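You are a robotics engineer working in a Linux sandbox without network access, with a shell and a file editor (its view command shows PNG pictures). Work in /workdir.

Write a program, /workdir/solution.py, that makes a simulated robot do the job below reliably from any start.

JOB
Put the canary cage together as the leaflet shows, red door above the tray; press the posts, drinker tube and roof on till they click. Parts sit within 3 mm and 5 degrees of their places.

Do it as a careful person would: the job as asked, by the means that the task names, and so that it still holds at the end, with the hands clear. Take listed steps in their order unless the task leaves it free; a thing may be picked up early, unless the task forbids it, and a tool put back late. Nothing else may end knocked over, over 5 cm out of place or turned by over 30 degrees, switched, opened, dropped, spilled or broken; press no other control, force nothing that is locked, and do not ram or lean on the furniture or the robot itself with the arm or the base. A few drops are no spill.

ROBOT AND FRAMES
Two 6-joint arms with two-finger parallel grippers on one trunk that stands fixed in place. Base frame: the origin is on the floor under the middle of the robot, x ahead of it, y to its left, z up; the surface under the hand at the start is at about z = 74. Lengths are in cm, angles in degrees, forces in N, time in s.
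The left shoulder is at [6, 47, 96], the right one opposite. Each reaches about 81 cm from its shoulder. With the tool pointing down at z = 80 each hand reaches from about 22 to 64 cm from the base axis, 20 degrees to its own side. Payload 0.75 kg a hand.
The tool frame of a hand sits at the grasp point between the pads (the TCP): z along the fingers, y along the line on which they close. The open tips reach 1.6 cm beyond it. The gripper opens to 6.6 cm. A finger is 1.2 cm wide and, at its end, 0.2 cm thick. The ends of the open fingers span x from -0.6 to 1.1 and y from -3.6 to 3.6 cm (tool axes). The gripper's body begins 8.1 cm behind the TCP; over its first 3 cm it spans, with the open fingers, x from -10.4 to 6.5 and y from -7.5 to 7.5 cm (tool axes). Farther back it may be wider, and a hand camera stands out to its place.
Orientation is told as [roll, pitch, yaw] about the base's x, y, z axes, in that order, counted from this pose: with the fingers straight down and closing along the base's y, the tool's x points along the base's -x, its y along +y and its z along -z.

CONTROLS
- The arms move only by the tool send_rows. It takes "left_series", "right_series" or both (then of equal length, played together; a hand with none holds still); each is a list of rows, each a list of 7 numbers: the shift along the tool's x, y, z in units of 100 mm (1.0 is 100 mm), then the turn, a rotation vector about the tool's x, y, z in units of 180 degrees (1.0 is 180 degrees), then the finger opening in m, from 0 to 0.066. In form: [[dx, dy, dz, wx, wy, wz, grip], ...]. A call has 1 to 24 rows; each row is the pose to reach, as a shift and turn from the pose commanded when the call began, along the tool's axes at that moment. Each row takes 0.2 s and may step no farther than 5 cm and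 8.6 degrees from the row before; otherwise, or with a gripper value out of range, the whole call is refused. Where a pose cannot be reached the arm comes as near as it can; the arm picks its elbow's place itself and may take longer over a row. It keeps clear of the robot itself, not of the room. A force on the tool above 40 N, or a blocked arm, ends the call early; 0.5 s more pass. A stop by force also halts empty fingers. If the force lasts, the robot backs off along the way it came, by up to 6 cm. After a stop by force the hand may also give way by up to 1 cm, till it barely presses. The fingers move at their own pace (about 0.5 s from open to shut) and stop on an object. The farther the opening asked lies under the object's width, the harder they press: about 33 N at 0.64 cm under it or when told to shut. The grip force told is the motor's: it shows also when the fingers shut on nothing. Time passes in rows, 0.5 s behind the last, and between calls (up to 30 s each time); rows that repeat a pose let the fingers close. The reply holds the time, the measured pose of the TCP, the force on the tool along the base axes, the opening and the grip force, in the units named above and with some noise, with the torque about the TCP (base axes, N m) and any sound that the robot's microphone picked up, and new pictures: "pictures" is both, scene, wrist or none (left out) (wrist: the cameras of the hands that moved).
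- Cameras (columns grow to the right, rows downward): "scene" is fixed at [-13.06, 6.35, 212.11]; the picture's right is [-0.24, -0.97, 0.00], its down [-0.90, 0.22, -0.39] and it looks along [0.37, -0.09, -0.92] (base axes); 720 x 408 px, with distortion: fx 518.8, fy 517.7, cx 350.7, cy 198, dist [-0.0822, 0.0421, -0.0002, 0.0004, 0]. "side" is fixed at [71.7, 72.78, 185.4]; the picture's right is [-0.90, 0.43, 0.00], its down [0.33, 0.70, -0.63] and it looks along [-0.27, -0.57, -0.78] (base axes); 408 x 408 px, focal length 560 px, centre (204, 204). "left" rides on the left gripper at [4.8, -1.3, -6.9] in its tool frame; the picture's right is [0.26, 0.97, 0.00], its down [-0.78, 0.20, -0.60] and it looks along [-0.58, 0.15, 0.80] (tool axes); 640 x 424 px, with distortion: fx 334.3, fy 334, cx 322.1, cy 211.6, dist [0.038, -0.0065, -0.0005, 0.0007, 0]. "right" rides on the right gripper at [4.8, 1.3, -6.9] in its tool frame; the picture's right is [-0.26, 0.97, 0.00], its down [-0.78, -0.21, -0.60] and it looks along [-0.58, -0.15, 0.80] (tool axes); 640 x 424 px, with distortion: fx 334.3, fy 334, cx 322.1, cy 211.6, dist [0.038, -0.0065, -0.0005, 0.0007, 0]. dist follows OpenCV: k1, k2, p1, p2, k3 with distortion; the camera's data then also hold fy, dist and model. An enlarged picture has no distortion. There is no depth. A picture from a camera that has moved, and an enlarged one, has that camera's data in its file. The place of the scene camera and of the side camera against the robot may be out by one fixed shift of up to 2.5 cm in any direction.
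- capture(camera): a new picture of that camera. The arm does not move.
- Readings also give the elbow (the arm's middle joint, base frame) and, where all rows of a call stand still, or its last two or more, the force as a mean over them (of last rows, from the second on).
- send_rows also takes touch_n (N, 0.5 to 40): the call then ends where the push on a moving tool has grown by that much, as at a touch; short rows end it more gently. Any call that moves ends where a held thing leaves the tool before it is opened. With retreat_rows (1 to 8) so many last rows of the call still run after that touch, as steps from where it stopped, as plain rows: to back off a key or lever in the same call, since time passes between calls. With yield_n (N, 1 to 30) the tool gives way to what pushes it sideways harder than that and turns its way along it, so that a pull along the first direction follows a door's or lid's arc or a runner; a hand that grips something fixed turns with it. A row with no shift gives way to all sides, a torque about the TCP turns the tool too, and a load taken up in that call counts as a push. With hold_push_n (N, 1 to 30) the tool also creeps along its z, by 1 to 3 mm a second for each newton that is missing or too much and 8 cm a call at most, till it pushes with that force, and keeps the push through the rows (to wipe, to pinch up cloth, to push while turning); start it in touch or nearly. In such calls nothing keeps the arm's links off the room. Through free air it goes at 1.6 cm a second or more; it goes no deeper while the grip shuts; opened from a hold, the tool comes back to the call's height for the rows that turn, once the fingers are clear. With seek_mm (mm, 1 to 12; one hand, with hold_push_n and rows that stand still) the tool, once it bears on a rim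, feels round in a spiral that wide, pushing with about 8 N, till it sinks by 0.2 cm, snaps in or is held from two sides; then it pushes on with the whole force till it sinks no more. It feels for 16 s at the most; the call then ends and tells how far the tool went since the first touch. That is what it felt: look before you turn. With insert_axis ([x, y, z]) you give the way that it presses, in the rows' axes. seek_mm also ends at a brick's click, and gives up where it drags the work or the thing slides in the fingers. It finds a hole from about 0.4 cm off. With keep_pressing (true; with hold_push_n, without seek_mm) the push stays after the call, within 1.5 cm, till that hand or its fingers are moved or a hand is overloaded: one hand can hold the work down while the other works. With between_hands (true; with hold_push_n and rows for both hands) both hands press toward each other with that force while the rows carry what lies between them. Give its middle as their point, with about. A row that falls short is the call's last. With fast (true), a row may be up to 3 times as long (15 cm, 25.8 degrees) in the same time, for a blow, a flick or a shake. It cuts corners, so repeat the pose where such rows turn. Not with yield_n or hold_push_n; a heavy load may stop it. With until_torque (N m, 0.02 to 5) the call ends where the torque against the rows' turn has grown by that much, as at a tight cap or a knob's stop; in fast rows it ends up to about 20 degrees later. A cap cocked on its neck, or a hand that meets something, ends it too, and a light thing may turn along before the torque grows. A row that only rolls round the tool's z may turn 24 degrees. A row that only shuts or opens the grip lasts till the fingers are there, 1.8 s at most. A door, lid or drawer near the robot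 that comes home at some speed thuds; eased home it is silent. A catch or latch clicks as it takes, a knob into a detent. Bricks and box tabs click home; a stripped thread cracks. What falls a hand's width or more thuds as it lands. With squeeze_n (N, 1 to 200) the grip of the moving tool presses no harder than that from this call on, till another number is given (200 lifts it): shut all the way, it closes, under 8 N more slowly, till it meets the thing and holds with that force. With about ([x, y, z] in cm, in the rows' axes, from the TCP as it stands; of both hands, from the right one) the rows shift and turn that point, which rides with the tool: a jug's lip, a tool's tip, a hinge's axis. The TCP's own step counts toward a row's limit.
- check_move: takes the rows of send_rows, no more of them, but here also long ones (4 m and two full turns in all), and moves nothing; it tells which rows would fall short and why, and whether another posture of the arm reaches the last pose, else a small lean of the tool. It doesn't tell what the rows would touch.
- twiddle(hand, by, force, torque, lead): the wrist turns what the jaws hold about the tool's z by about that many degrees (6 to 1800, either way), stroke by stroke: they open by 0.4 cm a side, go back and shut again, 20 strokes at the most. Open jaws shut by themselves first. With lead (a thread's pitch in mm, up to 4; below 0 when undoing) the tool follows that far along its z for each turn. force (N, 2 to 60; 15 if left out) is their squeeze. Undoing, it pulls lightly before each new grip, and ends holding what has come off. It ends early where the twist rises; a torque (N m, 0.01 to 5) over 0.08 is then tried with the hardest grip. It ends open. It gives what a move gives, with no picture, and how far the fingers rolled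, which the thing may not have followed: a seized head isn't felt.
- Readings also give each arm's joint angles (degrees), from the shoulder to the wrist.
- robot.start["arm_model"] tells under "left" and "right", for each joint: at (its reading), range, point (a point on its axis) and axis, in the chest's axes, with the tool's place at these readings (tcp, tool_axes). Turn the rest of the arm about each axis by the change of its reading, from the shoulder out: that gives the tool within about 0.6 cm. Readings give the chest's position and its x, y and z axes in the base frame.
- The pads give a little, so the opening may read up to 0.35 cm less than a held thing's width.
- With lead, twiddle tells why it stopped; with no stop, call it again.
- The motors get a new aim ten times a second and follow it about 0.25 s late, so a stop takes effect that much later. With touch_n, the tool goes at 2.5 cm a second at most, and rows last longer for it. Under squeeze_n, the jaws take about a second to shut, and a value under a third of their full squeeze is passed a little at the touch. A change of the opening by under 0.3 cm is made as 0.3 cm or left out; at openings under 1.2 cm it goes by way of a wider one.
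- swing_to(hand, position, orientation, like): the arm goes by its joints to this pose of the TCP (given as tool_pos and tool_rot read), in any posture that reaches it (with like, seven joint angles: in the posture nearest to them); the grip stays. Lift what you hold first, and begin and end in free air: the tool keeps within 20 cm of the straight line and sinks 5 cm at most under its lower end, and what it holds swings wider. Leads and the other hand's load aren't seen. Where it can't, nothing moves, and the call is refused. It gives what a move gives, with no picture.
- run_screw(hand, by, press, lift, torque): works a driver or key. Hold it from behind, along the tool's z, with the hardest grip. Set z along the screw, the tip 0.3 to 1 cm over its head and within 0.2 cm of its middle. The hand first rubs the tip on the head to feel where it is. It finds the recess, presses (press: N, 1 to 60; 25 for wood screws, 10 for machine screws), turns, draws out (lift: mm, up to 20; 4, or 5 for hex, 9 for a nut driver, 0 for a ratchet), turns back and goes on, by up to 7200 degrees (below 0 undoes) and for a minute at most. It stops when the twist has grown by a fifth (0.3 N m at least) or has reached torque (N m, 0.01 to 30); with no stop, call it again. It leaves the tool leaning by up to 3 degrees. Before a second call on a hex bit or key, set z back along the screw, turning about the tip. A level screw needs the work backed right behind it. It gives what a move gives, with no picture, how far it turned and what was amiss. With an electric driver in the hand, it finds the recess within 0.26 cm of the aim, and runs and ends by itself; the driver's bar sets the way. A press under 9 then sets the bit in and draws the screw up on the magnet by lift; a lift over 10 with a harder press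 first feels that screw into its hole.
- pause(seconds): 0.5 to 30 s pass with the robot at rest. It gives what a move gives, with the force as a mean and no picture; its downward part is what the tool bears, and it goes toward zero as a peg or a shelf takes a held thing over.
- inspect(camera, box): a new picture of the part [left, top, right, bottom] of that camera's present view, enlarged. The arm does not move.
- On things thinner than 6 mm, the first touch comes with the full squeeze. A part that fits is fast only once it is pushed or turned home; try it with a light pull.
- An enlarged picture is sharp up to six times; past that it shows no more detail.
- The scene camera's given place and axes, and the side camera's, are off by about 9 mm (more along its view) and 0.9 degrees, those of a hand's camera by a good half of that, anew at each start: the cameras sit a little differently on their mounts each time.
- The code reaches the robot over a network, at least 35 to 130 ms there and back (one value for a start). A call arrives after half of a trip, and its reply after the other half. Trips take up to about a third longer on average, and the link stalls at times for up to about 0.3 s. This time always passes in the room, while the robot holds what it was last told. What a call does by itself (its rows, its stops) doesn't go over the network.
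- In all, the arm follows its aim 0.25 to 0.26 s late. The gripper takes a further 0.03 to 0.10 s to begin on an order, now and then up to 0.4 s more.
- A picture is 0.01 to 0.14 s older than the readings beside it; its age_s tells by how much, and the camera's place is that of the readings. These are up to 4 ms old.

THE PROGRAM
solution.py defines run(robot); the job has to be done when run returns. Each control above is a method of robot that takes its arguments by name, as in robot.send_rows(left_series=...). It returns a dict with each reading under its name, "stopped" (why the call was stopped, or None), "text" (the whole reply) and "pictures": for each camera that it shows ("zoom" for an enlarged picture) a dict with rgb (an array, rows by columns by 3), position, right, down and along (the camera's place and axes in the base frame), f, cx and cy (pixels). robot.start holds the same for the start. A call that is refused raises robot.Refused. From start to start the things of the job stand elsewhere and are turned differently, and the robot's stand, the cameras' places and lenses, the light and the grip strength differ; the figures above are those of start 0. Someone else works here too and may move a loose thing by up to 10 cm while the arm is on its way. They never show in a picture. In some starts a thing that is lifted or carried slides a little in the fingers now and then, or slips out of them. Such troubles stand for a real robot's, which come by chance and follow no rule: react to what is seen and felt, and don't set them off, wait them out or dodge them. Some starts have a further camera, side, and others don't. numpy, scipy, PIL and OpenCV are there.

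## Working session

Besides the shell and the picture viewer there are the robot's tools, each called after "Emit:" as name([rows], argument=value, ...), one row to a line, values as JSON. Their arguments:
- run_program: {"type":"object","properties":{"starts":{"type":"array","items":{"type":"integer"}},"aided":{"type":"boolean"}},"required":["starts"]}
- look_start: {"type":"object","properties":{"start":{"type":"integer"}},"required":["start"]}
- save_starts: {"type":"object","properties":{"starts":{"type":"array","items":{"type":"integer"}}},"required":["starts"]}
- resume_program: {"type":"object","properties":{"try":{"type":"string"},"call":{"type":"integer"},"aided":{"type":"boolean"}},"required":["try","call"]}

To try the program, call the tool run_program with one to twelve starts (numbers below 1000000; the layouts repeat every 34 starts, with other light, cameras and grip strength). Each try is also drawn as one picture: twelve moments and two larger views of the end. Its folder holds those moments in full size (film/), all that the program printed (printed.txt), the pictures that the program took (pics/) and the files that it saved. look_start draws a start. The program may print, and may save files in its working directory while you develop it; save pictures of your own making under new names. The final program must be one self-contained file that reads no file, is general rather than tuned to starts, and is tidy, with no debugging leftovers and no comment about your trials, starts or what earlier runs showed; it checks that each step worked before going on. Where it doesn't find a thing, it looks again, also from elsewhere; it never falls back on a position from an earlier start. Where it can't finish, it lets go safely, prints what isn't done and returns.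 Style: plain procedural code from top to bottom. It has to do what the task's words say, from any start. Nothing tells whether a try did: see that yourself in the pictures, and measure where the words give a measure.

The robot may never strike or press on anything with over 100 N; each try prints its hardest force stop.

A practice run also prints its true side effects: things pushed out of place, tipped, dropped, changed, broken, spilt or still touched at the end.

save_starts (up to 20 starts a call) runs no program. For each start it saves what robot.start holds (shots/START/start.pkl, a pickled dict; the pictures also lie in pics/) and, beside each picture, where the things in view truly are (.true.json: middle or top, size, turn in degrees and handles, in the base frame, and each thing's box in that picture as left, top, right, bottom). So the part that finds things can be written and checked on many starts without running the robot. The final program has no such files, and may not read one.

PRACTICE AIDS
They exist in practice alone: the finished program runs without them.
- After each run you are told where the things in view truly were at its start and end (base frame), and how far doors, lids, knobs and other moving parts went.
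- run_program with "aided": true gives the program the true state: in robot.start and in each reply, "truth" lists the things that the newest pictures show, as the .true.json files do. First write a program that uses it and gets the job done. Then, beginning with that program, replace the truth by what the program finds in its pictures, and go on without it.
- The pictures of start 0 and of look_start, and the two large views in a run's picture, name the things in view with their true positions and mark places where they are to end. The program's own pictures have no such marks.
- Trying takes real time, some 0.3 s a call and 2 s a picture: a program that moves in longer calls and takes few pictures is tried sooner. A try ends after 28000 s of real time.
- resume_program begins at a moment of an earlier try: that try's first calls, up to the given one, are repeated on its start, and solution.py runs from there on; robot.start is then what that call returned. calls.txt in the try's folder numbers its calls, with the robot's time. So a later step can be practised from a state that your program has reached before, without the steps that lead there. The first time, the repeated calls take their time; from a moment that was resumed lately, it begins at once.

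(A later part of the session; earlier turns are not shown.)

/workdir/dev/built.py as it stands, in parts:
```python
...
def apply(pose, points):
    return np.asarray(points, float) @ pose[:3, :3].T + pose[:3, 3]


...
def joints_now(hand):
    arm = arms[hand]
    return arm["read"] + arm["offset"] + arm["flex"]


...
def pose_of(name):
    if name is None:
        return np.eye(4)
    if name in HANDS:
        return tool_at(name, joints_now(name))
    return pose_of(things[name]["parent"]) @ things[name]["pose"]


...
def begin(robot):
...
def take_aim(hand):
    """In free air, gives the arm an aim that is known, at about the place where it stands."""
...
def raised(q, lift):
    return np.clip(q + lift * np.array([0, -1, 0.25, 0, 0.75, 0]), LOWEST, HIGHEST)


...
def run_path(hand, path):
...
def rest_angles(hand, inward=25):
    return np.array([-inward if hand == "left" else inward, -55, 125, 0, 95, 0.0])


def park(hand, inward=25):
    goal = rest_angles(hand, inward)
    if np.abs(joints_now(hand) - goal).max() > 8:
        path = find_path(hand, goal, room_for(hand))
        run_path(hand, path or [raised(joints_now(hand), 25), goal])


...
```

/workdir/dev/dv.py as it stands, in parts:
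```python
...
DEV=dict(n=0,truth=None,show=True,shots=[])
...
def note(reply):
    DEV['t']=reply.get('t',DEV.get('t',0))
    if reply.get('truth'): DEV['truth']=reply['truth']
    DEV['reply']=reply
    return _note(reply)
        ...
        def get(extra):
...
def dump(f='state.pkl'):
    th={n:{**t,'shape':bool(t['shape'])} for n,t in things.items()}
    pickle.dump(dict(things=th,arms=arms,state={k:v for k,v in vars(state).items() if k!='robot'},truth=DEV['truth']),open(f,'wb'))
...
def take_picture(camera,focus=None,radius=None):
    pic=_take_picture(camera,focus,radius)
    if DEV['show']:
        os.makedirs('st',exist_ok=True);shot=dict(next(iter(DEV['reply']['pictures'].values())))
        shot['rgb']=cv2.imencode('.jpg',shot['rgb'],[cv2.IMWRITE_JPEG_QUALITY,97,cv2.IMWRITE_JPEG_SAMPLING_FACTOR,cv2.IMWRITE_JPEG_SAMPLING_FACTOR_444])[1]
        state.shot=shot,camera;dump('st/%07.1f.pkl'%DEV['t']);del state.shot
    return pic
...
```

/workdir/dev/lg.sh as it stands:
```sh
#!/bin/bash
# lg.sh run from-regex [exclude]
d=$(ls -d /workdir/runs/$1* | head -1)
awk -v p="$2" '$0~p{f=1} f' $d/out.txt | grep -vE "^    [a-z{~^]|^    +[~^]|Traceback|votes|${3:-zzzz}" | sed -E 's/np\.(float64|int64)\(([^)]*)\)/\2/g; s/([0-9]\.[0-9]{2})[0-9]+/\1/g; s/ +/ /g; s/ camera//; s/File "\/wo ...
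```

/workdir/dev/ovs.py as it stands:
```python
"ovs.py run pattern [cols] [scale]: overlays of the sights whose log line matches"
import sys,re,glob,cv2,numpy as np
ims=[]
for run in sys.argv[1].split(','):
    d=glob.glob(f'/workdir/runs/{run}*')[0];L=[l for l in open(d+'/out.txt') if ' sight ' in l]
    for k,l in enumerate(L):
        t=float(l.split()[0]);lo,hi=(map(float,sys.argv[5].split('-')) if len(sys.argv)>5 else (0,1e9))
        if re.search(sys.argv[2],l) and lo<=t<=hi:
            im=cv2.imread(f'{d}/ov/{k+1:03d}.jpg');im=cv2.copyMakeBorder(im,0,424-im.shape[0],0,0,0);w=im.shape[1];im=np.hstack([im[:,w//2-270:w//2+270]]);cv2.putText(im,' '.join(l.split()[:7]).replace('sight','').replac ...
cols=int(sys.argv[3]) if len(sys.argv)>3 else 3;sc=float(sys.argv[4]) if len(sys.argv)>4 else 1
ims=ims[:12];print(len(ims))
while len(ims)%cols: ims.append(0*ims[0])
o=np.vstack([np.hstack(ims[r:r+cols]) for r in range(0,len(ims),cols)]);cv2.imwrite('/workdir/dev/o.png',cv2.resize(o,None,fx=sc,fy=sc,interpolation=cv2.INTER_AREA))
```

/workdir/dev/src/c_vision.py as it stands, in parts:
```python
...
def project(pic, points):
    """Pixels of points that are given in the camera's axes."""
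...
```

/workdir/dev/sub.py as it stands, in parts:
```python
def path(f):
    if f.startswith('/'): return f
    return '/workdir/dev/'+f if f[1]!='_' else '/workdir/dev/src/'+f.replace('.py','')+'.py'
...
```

View /workdir/runs/027_start15/film.png

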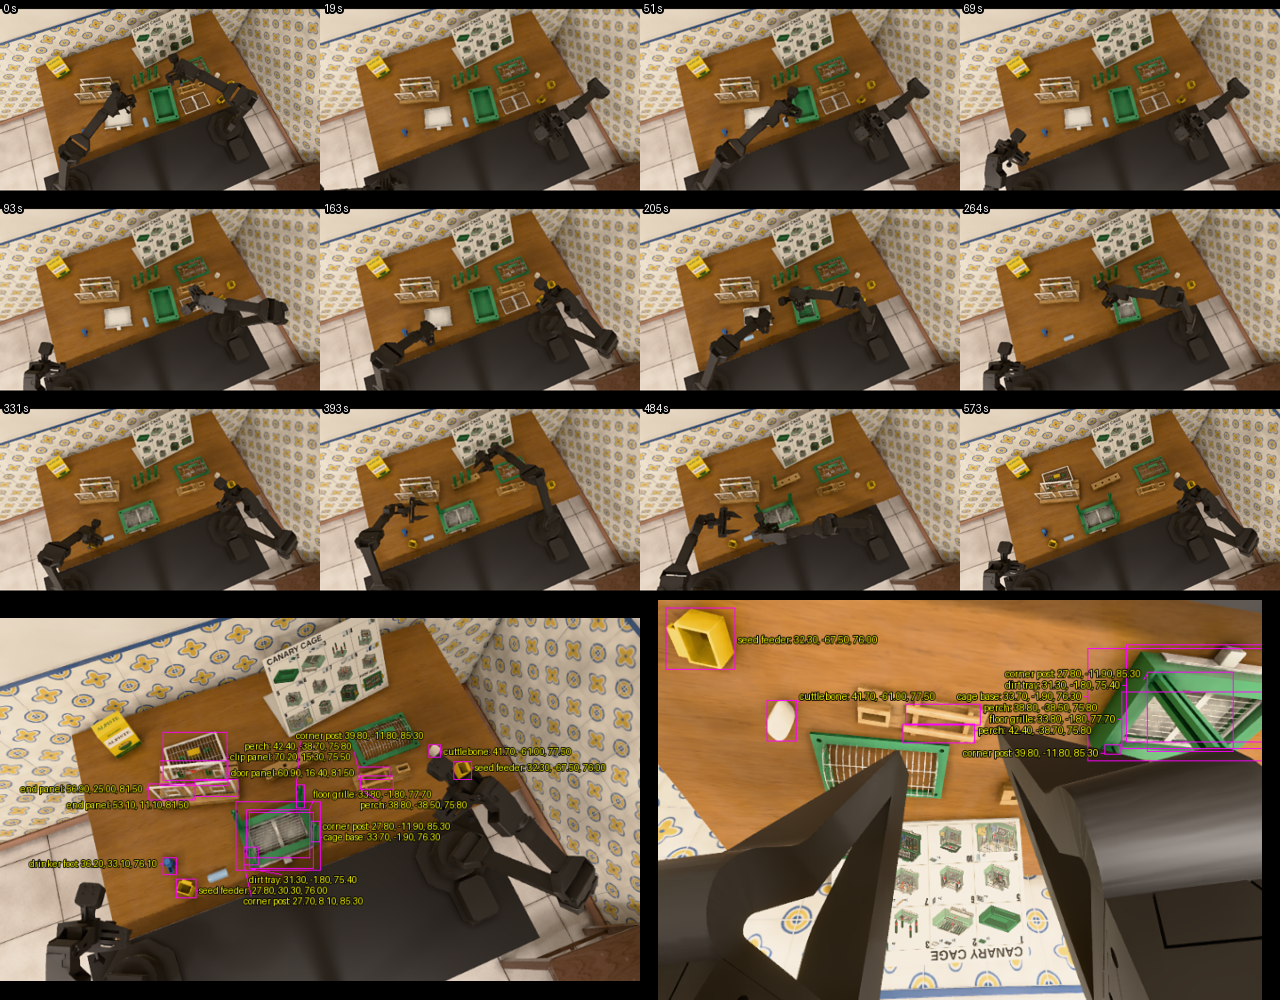

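```bash
cd /workdir/dev; W=170 ./lg.sh 027_start13 "STEP 16" "settle|votes|errors|sight scene|wider" | head -40; echo; W=170 ./lg.sh 027_start32 "STEP 4" "settle|votes|errors|sight|wider|lead|press" | head -50; cat why.py
```

```text
1110.0 STEP 16 foot
1110.0 plan foot {'cost': 1.96, 'hand': 'left', 'hold': 1.0, 'route': 0}
1127.6 sight left foot: share 0.21 d2 3.4 [ 0.14 0.25 -0.12 0.15 -0.06 -0.54]
1129.3 sight left foot: share 0.29 d2 2.0 [-0.04 0.15 -0.01 -0.66 -0.05 4.14]
1129.3 measure foot doubt 0.77 {'foot': [False]}
1129.3 spot left foot [0.31]
1143.2 spot scene foot [0.63]
1143.2 plan foot {'cost': 1.96, 'hand': 'left', 'hold': 1.1, 'route': 0}
1154.9 sight left foot: share 0.25 d2 0.5 [-0.02 0.14 0.06 0.27 -0.01 -0.01]
1156.6 sight left foot: share 0.29 d2 1.6 [ 0. 0.15 0.03 -0.63 -0.08 -3.74]
1156.6 measure foot doubt 0.77 {'foot': [False]}
1156.6 spot left foot [0.31]
1167.1 spot scene foot [0.63]
1167.1 plan foot {'cost': 1.96, 'hand': 'left', 'hold': 1.1, 'route': 0}
1179.0 sight left foot: share 0.23 d2 5.4 [ 0.14 0.29 -0.14 0.18 -0.01 -1.12]
1180.7 sight left foot: share 0.30 d2 1.6 [-0.03 0.18 -0.01 -0.71 -0.13 -3.66]
1180.7 measure foot doubt 0.77 {'foot': [False]}
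1180.7 spot left foot [0.32]
1191.4 spot scene foot [0.62]
1191.4 plan foot {'cost': 1.96, 'hand': 'left', 'hold': 1.1, 'route': 0}
1203.1 sight left foot: share 0.20 d2 2.2 [ 0.16 0.1 -0.07 0.02 -0.09 -0.78]
1204.8 sight left foot: share 0.29 d2 1.5 [-0.03 0.17 -0.01 -0.77 -0.17 3.61]
1204.8 measure foot doubt 0.77 {'foot': [False]}
1204.8 spot left foot [0.3]
1215.0 spot scene foot [0.63]
1215.0 plan foot {'cost': 1.96, 'hand': 'left', 'hold': 1.1, 'route': 0}
1226.5 sight left foot: share 0.26 d2 0.7 [ 0. 0.13 0.08 0.25 -0.08 0.34]
1228.2 sight left foot: share 0.31 d2 1.6 [-0.01 0.16 0.03 -0.75 -0.14 -3.7 ]
1228.2 measure foot doubt 0.77 {'foot': [False]}
1228.2 spot left foot [0.31]
1238.7 spot scene foot [0.64]
1238.7 plan foot {'cost': 1.96, 'hand': 'left', 'hold': 1.1, 'route': 0}
1249.9 sight left foot: share 0.24 d2 0.5 [-0. 0.14 0.06 0.25 -0.03 -0.01]
1251.6 sight left foot: share 0.31 d2 1.6 [-0.03 0.17 0.02 -0.63 -0.2 -3.73]
1251.6 measure foot doubt 0.77 {'foot': [False]}
1251.6 spot left foot [0.31]
1262.0 spot scene foot [0.63]
1262.0 plan foot {'cost': 1.96, 'hand': 'left', 'hold': 1.1, 'route': 0}
1273.9 sight left foot: share 0.25 d2 0.5 [-0.03 0.12 0.05 0.25 -0.03 0.3 ]
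1275.7 sight left foot: share 0.31 d2 1.7 [-0.02 0.14 0.02 -0.79 -0.11 -3.82]

 442.5 STEP 4 cage site
 442.5 plan base {'cost': 0.35, 'hand': 'left', 'hold': 0.3, 'route': 0}
 464.8 measure base doubt 0.16 {'base': []}
 467.4 grip left base width 2.16 of 2.20 off [-0.1 -0.1 0.02 0.1 -0.07 0.09]
 468.6 plan base {'cost': 0.0, 'hand': 'left', 'hold': 0.0, 'route': 0}
 476.5 plan feeder 2 {'cost': 3.91, 'hand': 'right', 'hold': 0.3, 'stop': array([34.1, 2.5, 76.9]), 'new hold': 0.4}
 487.1 measure feeder 2 doubt 0.13 {'feeder 2': []}
 491.2 grip right feeder 2 width 4.28 of 4.40 off [-0.02 -0.04 -0.02 0.07 -0.12 -0.17]
 492.4 plan feeder 2 {'cost': 3.56, 'hand': 'right', 'hold': 0.0, 'stop': array([34.1, 2.5, 76.9]), 'new hold': 0.4}
 512.2 plan feeder 2 {'cost': 0.43, 'hand': 'left', 'hold': 0.3, 'route': 0}
 525.0 measure feeder 2 doubt 0.14 {'feeder 2': []}
 527.6 grip left feeder 2 width 4.28 of 4.40 off [ 0.05 0.1 0. 0.01 0.06 -0.08]
 528.8 plan feeder 2 {'cost': 0.14, 'hand': 'left', 'hold': 0.0, 'route': 0}
 539.3 measure tray doubt 0.04 {'tray': [True], 'base': [True]}
 539.3 tray out 0.06 ERR [-0.04 -0.07 -0.04] tilt 0
 539.3 == checkpoint s5 cpu 273
 539.3 STEP 5 post
 539.3 plan post 2 {'cost': 0.54, 'hand': 'left', 'hold': 0.5, 'route': 2}
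 555.7 measure post 2 doubt 0.09 {'post 2': [True]}
 559.0 grip left post 2 width 1.68 of 1.80 off [ 0.05 0.03 0.01 -0.21 0.1 -0.18]
 560.4 plan post 2 {'cost': 0.0, 'hand': 'left', 'hold': 0.0, 'route': 2}
 560.4 == checkpoint held post 2 cpu 278
 586.8 measure post 2 doubt 0.04 {'post 2': [True, True, True, True], 'base': [True, True, False, True]}
 597.3 == checkpoint s6 cpu 285
 597.3 STEP 6 post
 597.3 plan post 1 {'cost': 0.55, 'hand': 'left', 'hold': 0.6, 'route': 3}
 616.5 measure post 1 doubt 0.87 {'post 1': [False, False, False]}
 616.5 spot left post 1 []
 630.5 spot scene post 1 []
 635.3 spot left post 1 [0.38]
 635.3 plan post 1 {'cost': inf}
 635.3 == checkpoint trouble cpu 297
post: the arms can't bring the post to its place; trying again
 651.1 spot scene post 1 []
 655.6 spot right post 1 [0.38]
 655.6 plan post 3 {'cost': 0.97, 'hand': 'left', 'hold': 1.0, 'route': 3}
 665.8 measure post 3 doubt 0.10 {'post 3': [True]}
 669.1 grip left post 3 width 1.68 of 1.80 off [ 0.05 0.05 0.04 0.06 -0.06 -0.19]
 670.6 plan post 3 {'cost': 0.0, 'hand': 'left', 'hold': 0.0, 'route': 3}
 670.6 == checkpoint held post 3 cpu 304
 688.2 measure post 3 doubt 0.05 {'post 3': [True, True, True, True, True], 'base': [True, False, True, False, True]}
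 701.1 == checkpoint s7 cpu 311
 701.1 STEP 7 post
 711.1 spot scene post 1 []
 715.7 spot right post 1 [0.37]
 715.7 plan post 4 {'cost': 1.28, 'hand': 'right', 'hold': 1.3, 'route': 3}
 727.0 measure post 4 doubt 0.09 {'post 4': [True]}
 730.2 grip right post 4 width 1.68 of 1.80 off [-0.06 0.05 0.05 -0.15 -0.24 0.03]
 731.6 plan post 4 {'cost': 0.0, 'hand': 'right', 'hold': 0.0, 'route': 3}
 731.6 == checkpoint held post 4 cpu 318
"why.py state kind: what the planner has for a kind"
from dry import *
def why(name,routes):
    every=grasps_of(kind_of(name))
    for h in HANDS:
        H=holds_on(h,name);P=pose_of(name);G=np.array([g[1] for g in every])
        reach=(way_strain(h,np.stack([P@G,lift_of(name,P)@G],1))<np.inf).sum()
        S=seatings(h,name,routes,every,24);D=seatings(h,name,routes,H)
        print(name,P[:3,3],h,'reach',reach,'holds',len(H),H and round(H[0][0],1),'seat grasps',len(S),S and round(S[0][0],1),'direct',D and round(D[0][0],1))
if __name__=='__main__':
    restore(sys.argv[1]);state.robot=Fake();kind=sys.argv[2]
    taken=[things[n]['pose'][:3,3] for n in things if kind_of(n)==kind and things[n]['parent']=='base']
    for seat in SEATS[kind]:
        if any(norm(seat[:3,3]-p)<3 for p in taken): continue
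        print('seat',(pose_of('base')@seat)[:3,3])
        for n in things:
            if kind_of(n)==kind and things[n]['parent']!='base': why(n,pose_of('base')@routes_to(kind,seat))
```

View /workdir/runs/027_start32/film.png

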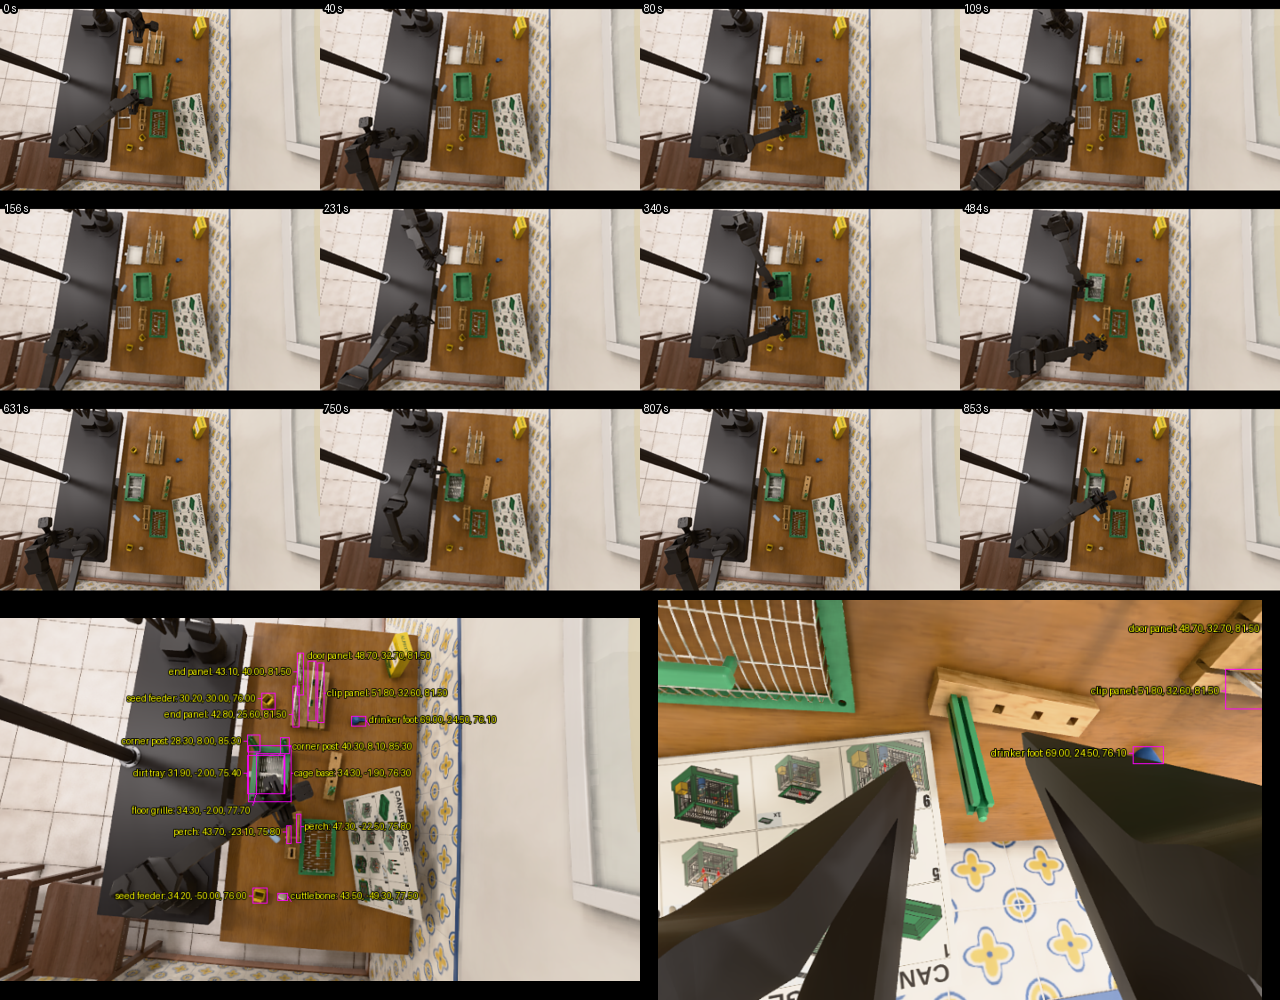

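```bash
cd /workdir/dev; grep -E "post rack|post 1" ../runs/027_start32/out.txt | cut -c1-130 | head -24; python ovs.py 027_start32 "post rack|post 1|post 2" 4 0.6 0-620; cp o.png o1.png; python ovs.py 027_start13 "foot" 3 0.8 1120-1160
```

```text
  13.5 spot scene post rack []
  92.2 spot scene post rack []
  95.3 spot right post rack []
  98.1 spot right post rack []
 100.7 spot left post rack []
 103.3 spot left post rack []
 105.7 spot left post rack []
 108.7 spot right post rack []
 111.3 spot right post rack []
 113.9 spot left post rack [0.69]
 113.9   sight left camera post rack: share 0.69 d2 0.2 [ 0.06 -0.    0.01  0.04  0.14  0.14]
 597.3 plan post 1 {'cost': np.float64(0.5531873542087539), 'hand': 'left', 'hold': 0.6, 'route': np.int64(3)}
 608.6   wider post 1: share 0.00 -> 0.00 d2 0
 608.6   sight left camera post 1: share 0.00 d2 0.0 [ 0.    0.04  0.02  0.    0.02 -0.03]
 610.4   wider post 1: share 0.00 -> 0.00 d2 0
 610.4   sight left camera post 1: share 0.00 d2 0.0 [ 0.   -0.   -0.    0.57  0.01  0.  ]
 610.4   wider post 1: share 0.00 -> 0.00 d2 0
 610.4   sight scene camera post 1: share 0.00 d2 0.0 [ 0.04 -0.02  0.01  0.24 -0.25 -0.03]
 616.5   wider post 1: share 0.00 -> 0.00 d2 0
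 616.5   sight right camera post 1: share 0.00 d2 0.1 [ 0.13 -0.12  0.01  0.37  0.52  0.06]
 616.5 measure post 1 doubt 0.879 {'post 1': [False, False, False]}
 616.5   wider post rack: share 0.49 -> 0.57 d2 4
 616.5   sight left camera post rack: share 0.57 d2 2.4 [-0.02  1.21  0.04  0.13  0.04  0.02]
 616.5 spot left post 1 []
12
5
```

View /workdir/dev/o1.png

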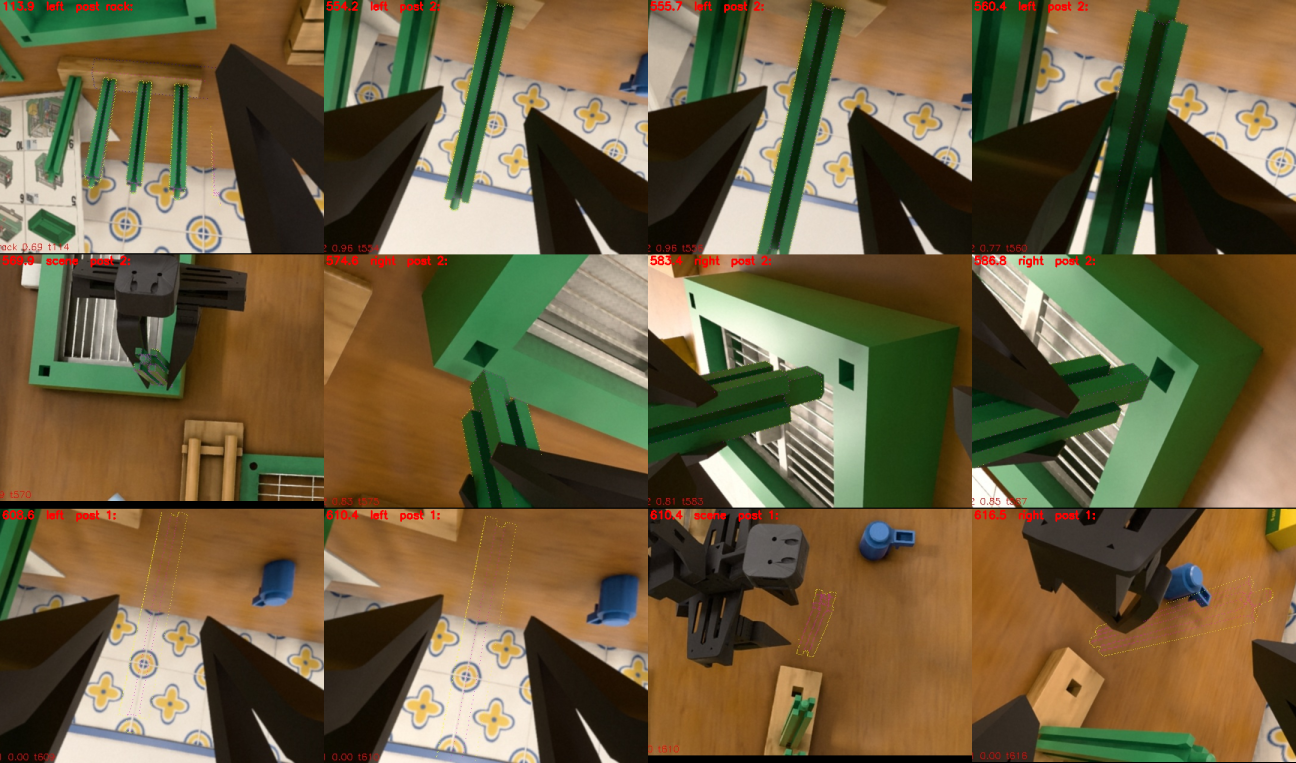

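View /workdir/dev/o.png

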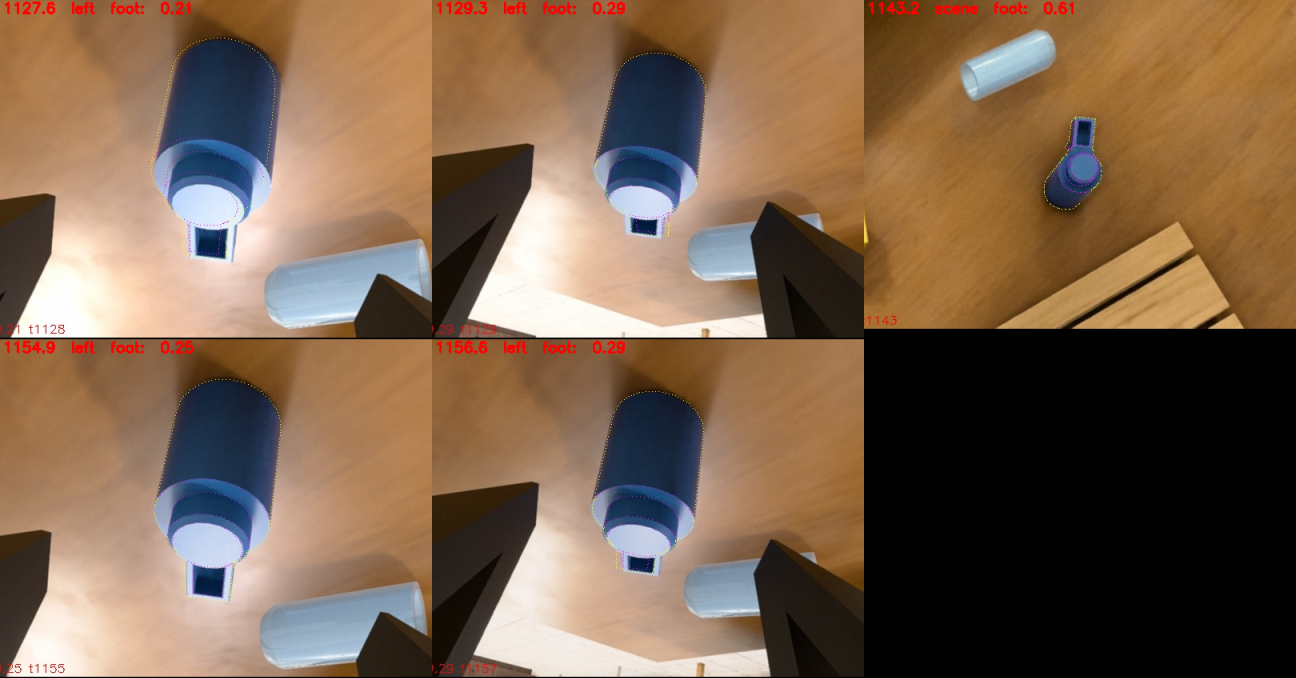

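```bash
cd /workdir/dev; cat src/a_geom.py | sed -n 75,229p; cat src/e_belief.py; ls ../shots | wc -l; ls lay | head -5
```

```text
    matrix[:3, :3] = matrix[3:, 3:] = pose[:3, :3]
    matrix[:3, 3:] = skew(pose[:3, 3]) @ pose[:3, :3]
    return matrix


def gap(a, b):
    """Distance (cm) and angle (degrees) between two poses."""
    cosine = (np.sum(a[:3, :3] * b[:3, :3]) - 1) / 2
    return norm(a[:3, 3] - b[:3, 3]), np.degrees(np.arccos(np.clip(cosine, -1, 1)))


def blend(a, b, part):
    return a @ twist(untwist(inv(a) @ b) * part)


def spread(cm, degrees, axes=np.eye(4)):
    """Covariance of a pose in its own axes, from standard errors along and about the given axes."""
    carry = adjoint(axes)
    return carry @ np.diag(np.r_[np.ones(3) * cm, np.radians(np.ones(3) * degrees)] ** 2) @ carry.T


def yaw_of(pose):
    return np.degrees(np.arctan2(pose[1, 0], pose[0, 0]))


def wrap(degrees, period=360):
    return (degrees + period / 2) % period - period / 2


DOWN = turn("y", 180)


# ---------------------------------------------------------------- shapes made of convex solids

GREEN, WHITE, YELLOW, BLUE, PALE, WOOD, BLACK, RED, PINE, WIRE = range(10)


def solid(points, colour):
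    points = np.array(points, float)
    planes = ConvexHull(points).equations
    alike = np.abs(planes[:, None] - planes).max(2) < 1e-6
    return {"points": points, "planes": planes[~np.tril(alike, -1).any(1)], "colour": colour}


def box(xs, ys, zs, colour):
    return solid(list(itertools.product(xs, ys, zs)), colour)


def taper(levels, colour):
    """Solid through rectangles, each (z, xs, ys)."""
    return solid([(x, y, z) for z, xs, ys in levels for x in xs for y in ys], colour)


def rod(rings, colour, pose=np.eye(4), sides=16, aspect=1.0):
    """Round solid about the z axis of pose, through rings of (z, radius)."""
    angles = np.arange(sides) * 2 * np.pi / sides
    points = [(r * np.cos(a), aspect * r * np.sin(a), z) for z, r in rings for a in angles]
    return solid(apply(pose, points), colour)


def moved(solids, pose):
    return [solid(apply(pose, s["points"]), s["colour"]) for s in solids]


def mirrored(solids, axis=0):
    """The solids and their mirror images along an axis."""
    return solids + moved(solids, np.diag(np.where(np.arange(4) == axis, -1.0, 1.0)))


def join(solids):
    return {"solids": solids, "planes": np.vstack([s["planes"] for s in solids]),
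            "first": np.cumsum([0] + [len(s["planes"]) for s in solids[:-1]]),
            "colours": np.array([s["colour"] for s in solids]), "corners": np.vstack([s["points"] for s in solids])}


def outside(shape, points):
    """How far each point lies outside each solid of the shape (a little less than that off a corner)."""
    return np.maximum.reduceat(shape["planes"][:, :3] @ points.T + shape["planes"][:, 3:], shape["first"])


def edge_points(solids, step):
    """Points along the solids' edges, each with the edge's direction, its two faces' normals and its colour."""
    rows = []
    for s in solids:
        on = np.abs(s["points"] @ s["planes"][:, :3].T + s["planes"][:, 3]) < 1e-6
        a, b = np.nonzero(np.triu(on.T.astype(int) @ on.astype(int), 1) >= 2)
        na, nb = s["planes"][a, :3], s["planes"][b, :3]
        along = np.cross(na, nb)
        along /= norm(along, axis=1)[:, None]
        for k, ends in enumerate(s["points"][both] for both in (on[:, a] & on[:, b]).T):
            p, q = ends[np.argmin(ends @ along[k])], ends[np.argmax(ends @ along[k])]
            count = int(norm(q - p) / step) + 1
            rest = np.r_[along[k], na[k], nb[k], s["colour"], norm(q - p) / count]
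            rows.append(np.c_[p + np.outer(np.arange(0.5, count) / count, q - p), np.tile(rest, (count, 1))])
    return np.vstack(rows)


def surface_points(solids, step=1.0):
    """Corners, and points spread over the edges and faces of solids."""
    points = [s["points"] for s in solids] + [edge_points(solids, step)[:, :3]]
    for s in solids:
        spans = [np.arange(low + step / 2, high, step) for low, high in zip(s["points"].min(0), s["points"].max(0))]
        grid = np.stack(np.meshgrid(*spans), -1).reshape(-1, 3)
        height = grid @ s["planes"][:, :3].T + s["planes"][:, 3]
        on_face = grid - height.max(1)[:, None] * s["planes"][height.argmax(1), :3]
        points.append(on_face[(height.max(1) < 0) & (height.max(1) > -step)])
    points = np.vstack(points)
    return points[np.unique(np.round(points / step * 2), axis=0, return_index=True)[1]]


def make_shape(solids, step=0.25, unseen=()):
    """Joins solids, and lays points along those of their edges that can show in a picture.

    Unseen solids stand for wires and the like: they are in the way of a hand, but not of a look."""
    shape, rows = join(solids), edge_points(solids, step)
    point, along, na, nb = rows[:, 0:3], rows[:, 3:6], rows[:, 6:9], rows[:, 9:12]
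    probes = (np.cross(along, na) - 0.1 * na, np.cross(nb, along) - 0.1 * nb, na + nb)
    alike = shape["colours"][:, None] == rows[:, 12]
    buried = np.sum([((outside(shape, point + 0.01 * probe) < 0) & alike).any(0) for probe in probes], axis=0)
    keep = buried % 2 == 0
    shape.update(point=point[keep], along=along[keep], na=na[keep], nb=nb[keep], colour=rows[keep, 12].astype(int),
                 length=rows[keep, 13], hollow=buried[keep] == 2, cloud=surface_points([*solids, *unseen], 1.5),
                 fine=surface_points([*solids, *unseen], 0.5), whole=join([*solids, *unseen]), unseen=list(unseen))
    return shape


def combine(shape, part, pose):
    """A shape with a part fixed to it at a pose. From now on the part's wires hide what lies behind them."""
    whole = join(shape["solids"] + moved(part["solids"] + part["unseen"], pose))
    for keys, carry in ((("point", "cloud", "fine"), pose), (("along", "na", "nb"), frame(pose[:3, :3]))):
        whole.update({key: np.vstack([shape[key], apply(carry, part[key])]) for key in keys})
    whole.update({key: np.r_[shape[key], part[key]] for key in ("colour", "length", "hollow")})
    return {**whole, "whole": whole, "unseen": []}


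def middle_of(shape):
    return (shape["corners"].min(0) + shape["corners"].max(0)) / 2


def radius_of(shape):
    return norm(shape["corners"] - middle_of(shape), axis=1).max()


def cast(shape, origin, rays):
    """Where (as a multiple of each ray) the rays first meet the shape, and the colour there."""
    height = (shape["planes"][:, :3] @ origin + shape["planes"][:, 3]).astype("f4")
    slope = shape["planes"][:, :3].astype("f4") @ rays.T.astype("f4")
    slope[slope == 0] = 1e-12
    reach = -height[:, None] / slope
    enter = np.maximum.reduceat(np.where(slope < 0, reach, np.float32(0)), shape["first"])
    leave = np.minimum.reduceat(np.where(slope > 0, reach, np.float32(1e6)), shape["first"])
    enter[(enter >= leave) | (enter == 0)] = np.inf
    nearest = enter.argmin(0)
    reach = enter[nearest, np.arange(len(rays))]
    return reach, np.where(np.isfinite(reach), shape["colours"][nearest], -1)


# ---------------------------------------------------------------- what is known, and how well
# One Kalman filter holds the arms' joint errors, the cameras' mounts and every thing's pose. A pose is kept against
# the thing's parent: the room (None), the hand that holds it, or the part that it sits on.

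FLEX = np.array([0.2, 0.18, 0.2, 0.35, 0.35, 0.35])


def new_slot(cov):
    size = len(state.cov)
    state.cov = np.pad(state.cov, (0, 6))
    state.cov[size:, size:] = cov
    return slice(size, size + 6)


def add_thing(name, shape, parent, pose, cov):
    things[name] = {"shape": shape, "votes": 0, "slot": things[name]["slot"] if name in things else new_slot(cov)}
    put_thing(name, parent, pose, cov)


def put_thing(name, parent, pose, cov):
    """Starts anew with a thing, at this pose against its parent."""
    things[name].update(parent=parent, pose=pose)
    slot = things[name]["slot"]
    state.cov[slot], state.cov[:, slot] = 0, 0
    state.cov[slot, slot] = cov


def loosen(name, cm, degrees, axes=np.eye(4)):
    slot = things[name]["slot"]
    state.cov[slot, slot] += spread(cm, degrees, axes)


def pose_of(name):
    if name is None:
        return np.eye(4)
    if name in HANDS:
        return tool_at(name, joints_now(name))
    return pose_of(things[name]["parent"]) @ things[name]["pose"]


def family_of(name):
    """A thing, and all that sits on it."""
    return [name] + [kin for other, thing in things.items() if thing["parent"] == name for kin in family_of(other)]


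def slope_of(name):
    """How a hand or thing moves (as a twist at the base frame's origin) with the filter's unknowns."""
    if name is None:
        return np.zeros((6, len(state.cov)))
    if name in HANDS:
        slope = slope_of(None)
        twists = joint_twists(link_poses(name, joints_now(name)))
        slope[:, arms[name]["offset slot"]] = slope[:, arms[name]["flex slot"]] = twists
        return slope
    slope = slope_of(things[name]["parent"])
    slope[:, things[name]["slot"]] = adjoint(pose_of(name))
    return slope


def gain_of(slope, info, cov):
    """The filter's gain for a sight of slope @ unknowns that holds this information."""
    across = cov @ slope.T
    return across @ np.linalg.solve(np.eye(6) + info @ slope @ across, info)


def learn(slope, change, info):
    """Takes in that slope @ unknowns is best changed by change, after a sight with this information."""
    across = state.cov @ slope.T
    step = across @ np.linalg.solve(slope @ across + 1e-10 * np.eye(6), change)
    state.cov -= gain_of(slope, info, state.cov) @ across.T
    state.cov = (state.cov + state.cov.T) / 2
    for arm in arms.values():
        arm["offset"] += step[arm["offset slot"]]
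        arm["flex"] += step[arm["flex slot"]]
    for thing in things.values():
        thing["pose"] = thing["pose"] @ twist(step[thing["slot"]])


def read_tool(reply, hand):
    rot = Rotation.from_euler("xyz", reply[hand + "_tool_rot"], degrees=True).as_matrix()
    return frame(rot, reply[hand + "_tool_pos"]) @ DOWN


def note(reply):
    """Takes in a reply's readings. The passing part of a joint's error is forgotten as the arm moves."""
    for hand, arm in arms.items():
        if hand + "_tool_pos" not in reply:
            continue
        told = np.delete(reply[hand + "_joint angles"], 2) * np.where([1, 0, 0, 1, 0, 1], -1 if hand == "left" else 1, 1)
        read = solve_joints(hand, read_tool(reply, hand))
        if not np.abs(read - told).max() < 3:
            read = told
        keep = np.exp(-(np.abs(read - arm.get("read", read)).max() / 40) ** 1.4)
        slot = arm["flex slot"]
        state.cov[slot] *= keep
        state.cov[:, slot] *= keep
        state.cov[slot, slot] += np.diag(FLEX ** 2) * (1 - keep ** 2)
        arm.update(read=read, flex=arm["flex"] * keep, width=reply[hand + "_gripper_width"],
                   force=np.array(reply[hand + "_ft_force"], float))
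    state.heard += " ".join(line for line in reply.get("text", "").split("\n") if line.startswith("heard"))
    return reply


def begin(robot):
    arms.clear()
    things.clear()
    state.robot, state.cov, state.heard, state.lens = robot, np.zeros((0, 0)), "", {}
    state.random, state.clutter, state.seated = np.random.default_rng(1), np.zeros((0, 3)), {}
    SHAPES["base"] = base_shape()
    for hand in HANDS:
        arms[hand] = {"offset": np.zeros(6), "flex": np.zeros(6), "trim": np.zeros(6), "stick": np.zeros(6),
                      "offset slot": new_slot(np.diag([1.5, 0.8, 0.8, 2.5, 2.5, 2.5]) ** 2),
                      "flex slot": new_slot(np.diag(FLEX ** 2)), "aim": None, "grip": 6.6, "holds": None, "needs": []}
    note(robot.start)
    for camera in ("scene", *HANDS):
        shot = robot.start["pictures"][camera]
        state.lens[camera] = lens_of(shot)
        if camera == "scene":
            add_thing("scene camera", None, None, told_pose(shot), spread(1.2, 1.0))
        else:
            add_thing(camera + " camera", None, camera, inv(pose_of(camera)) @ told_pose(shot), spread(0.7, 0.6))
34
0.pkl
1.pkl
10.pkl
11.pkl
12.pkl
```

```bash
cd /workdir/dev; cat > ../solution.py <<'E'
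import sys; sys.path.insert(0,'/workdir/dev')
from dv import *
import dv
def run(robot):
    DEV['show']=False
    begin(robot)
    for hand in HANDS:
        take_aim(hand)
        run_path(hand, [raised(joints_now(hand), 15), rest_angles(hand)])
    for hand in HANDS: park(hand,105)
    shots=[]
    def keep():
        s=dict(next(iter(DEV['reply']['pictures'].values())));s['rgb']=cv2.imencode('.jpg',s['rgb'],[cv2.IMWRITE_JPEG_QUALITY,98,cv2.IMWRITE_JPEG_SAMPLING_FACTOR,cv2.IMWRITE_JPEG_SAMPLING_FACTOR_444])[1];shots.append(s)
    take_picture('scene');keep()
    for y in (-35,20): take_picture('scene',(42,y,TABLE),32);keep()
    truth=robot.start.get('truth')
    pts=np.array([(x,y,TABLE+2) for x in range(17,70,2) for y in range(-68,52,2)],float)
    px=project(state.lens['scene'],apply(inv(pose_of('scene camera')),pts))
    W,H=state.lens['scene']['size'];w,h=W/6,H/6
    cells=np.floor((px-px.min(0))/(0.93*w,0.9*h)).astype(int);u,n=np.unique(cells,axis=0,return_counts=True)
    for c in u[n>0.15*n.max()]:
        lo=np.clip(px.min(0)+c*(0.93*w,0.9*h)-(0.035*w,0.05*h),0,(W-w,H-h))
        note(robot.inspect(camera='scene',box=np.round(np.r_[lo,lo+(w,h)]).astype(int).tolist()));keep()
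    state.shots=shots;DEV['truth']=truth;dump('survey.pkl');print(len(shots))
E
```

```text
(no output)
```

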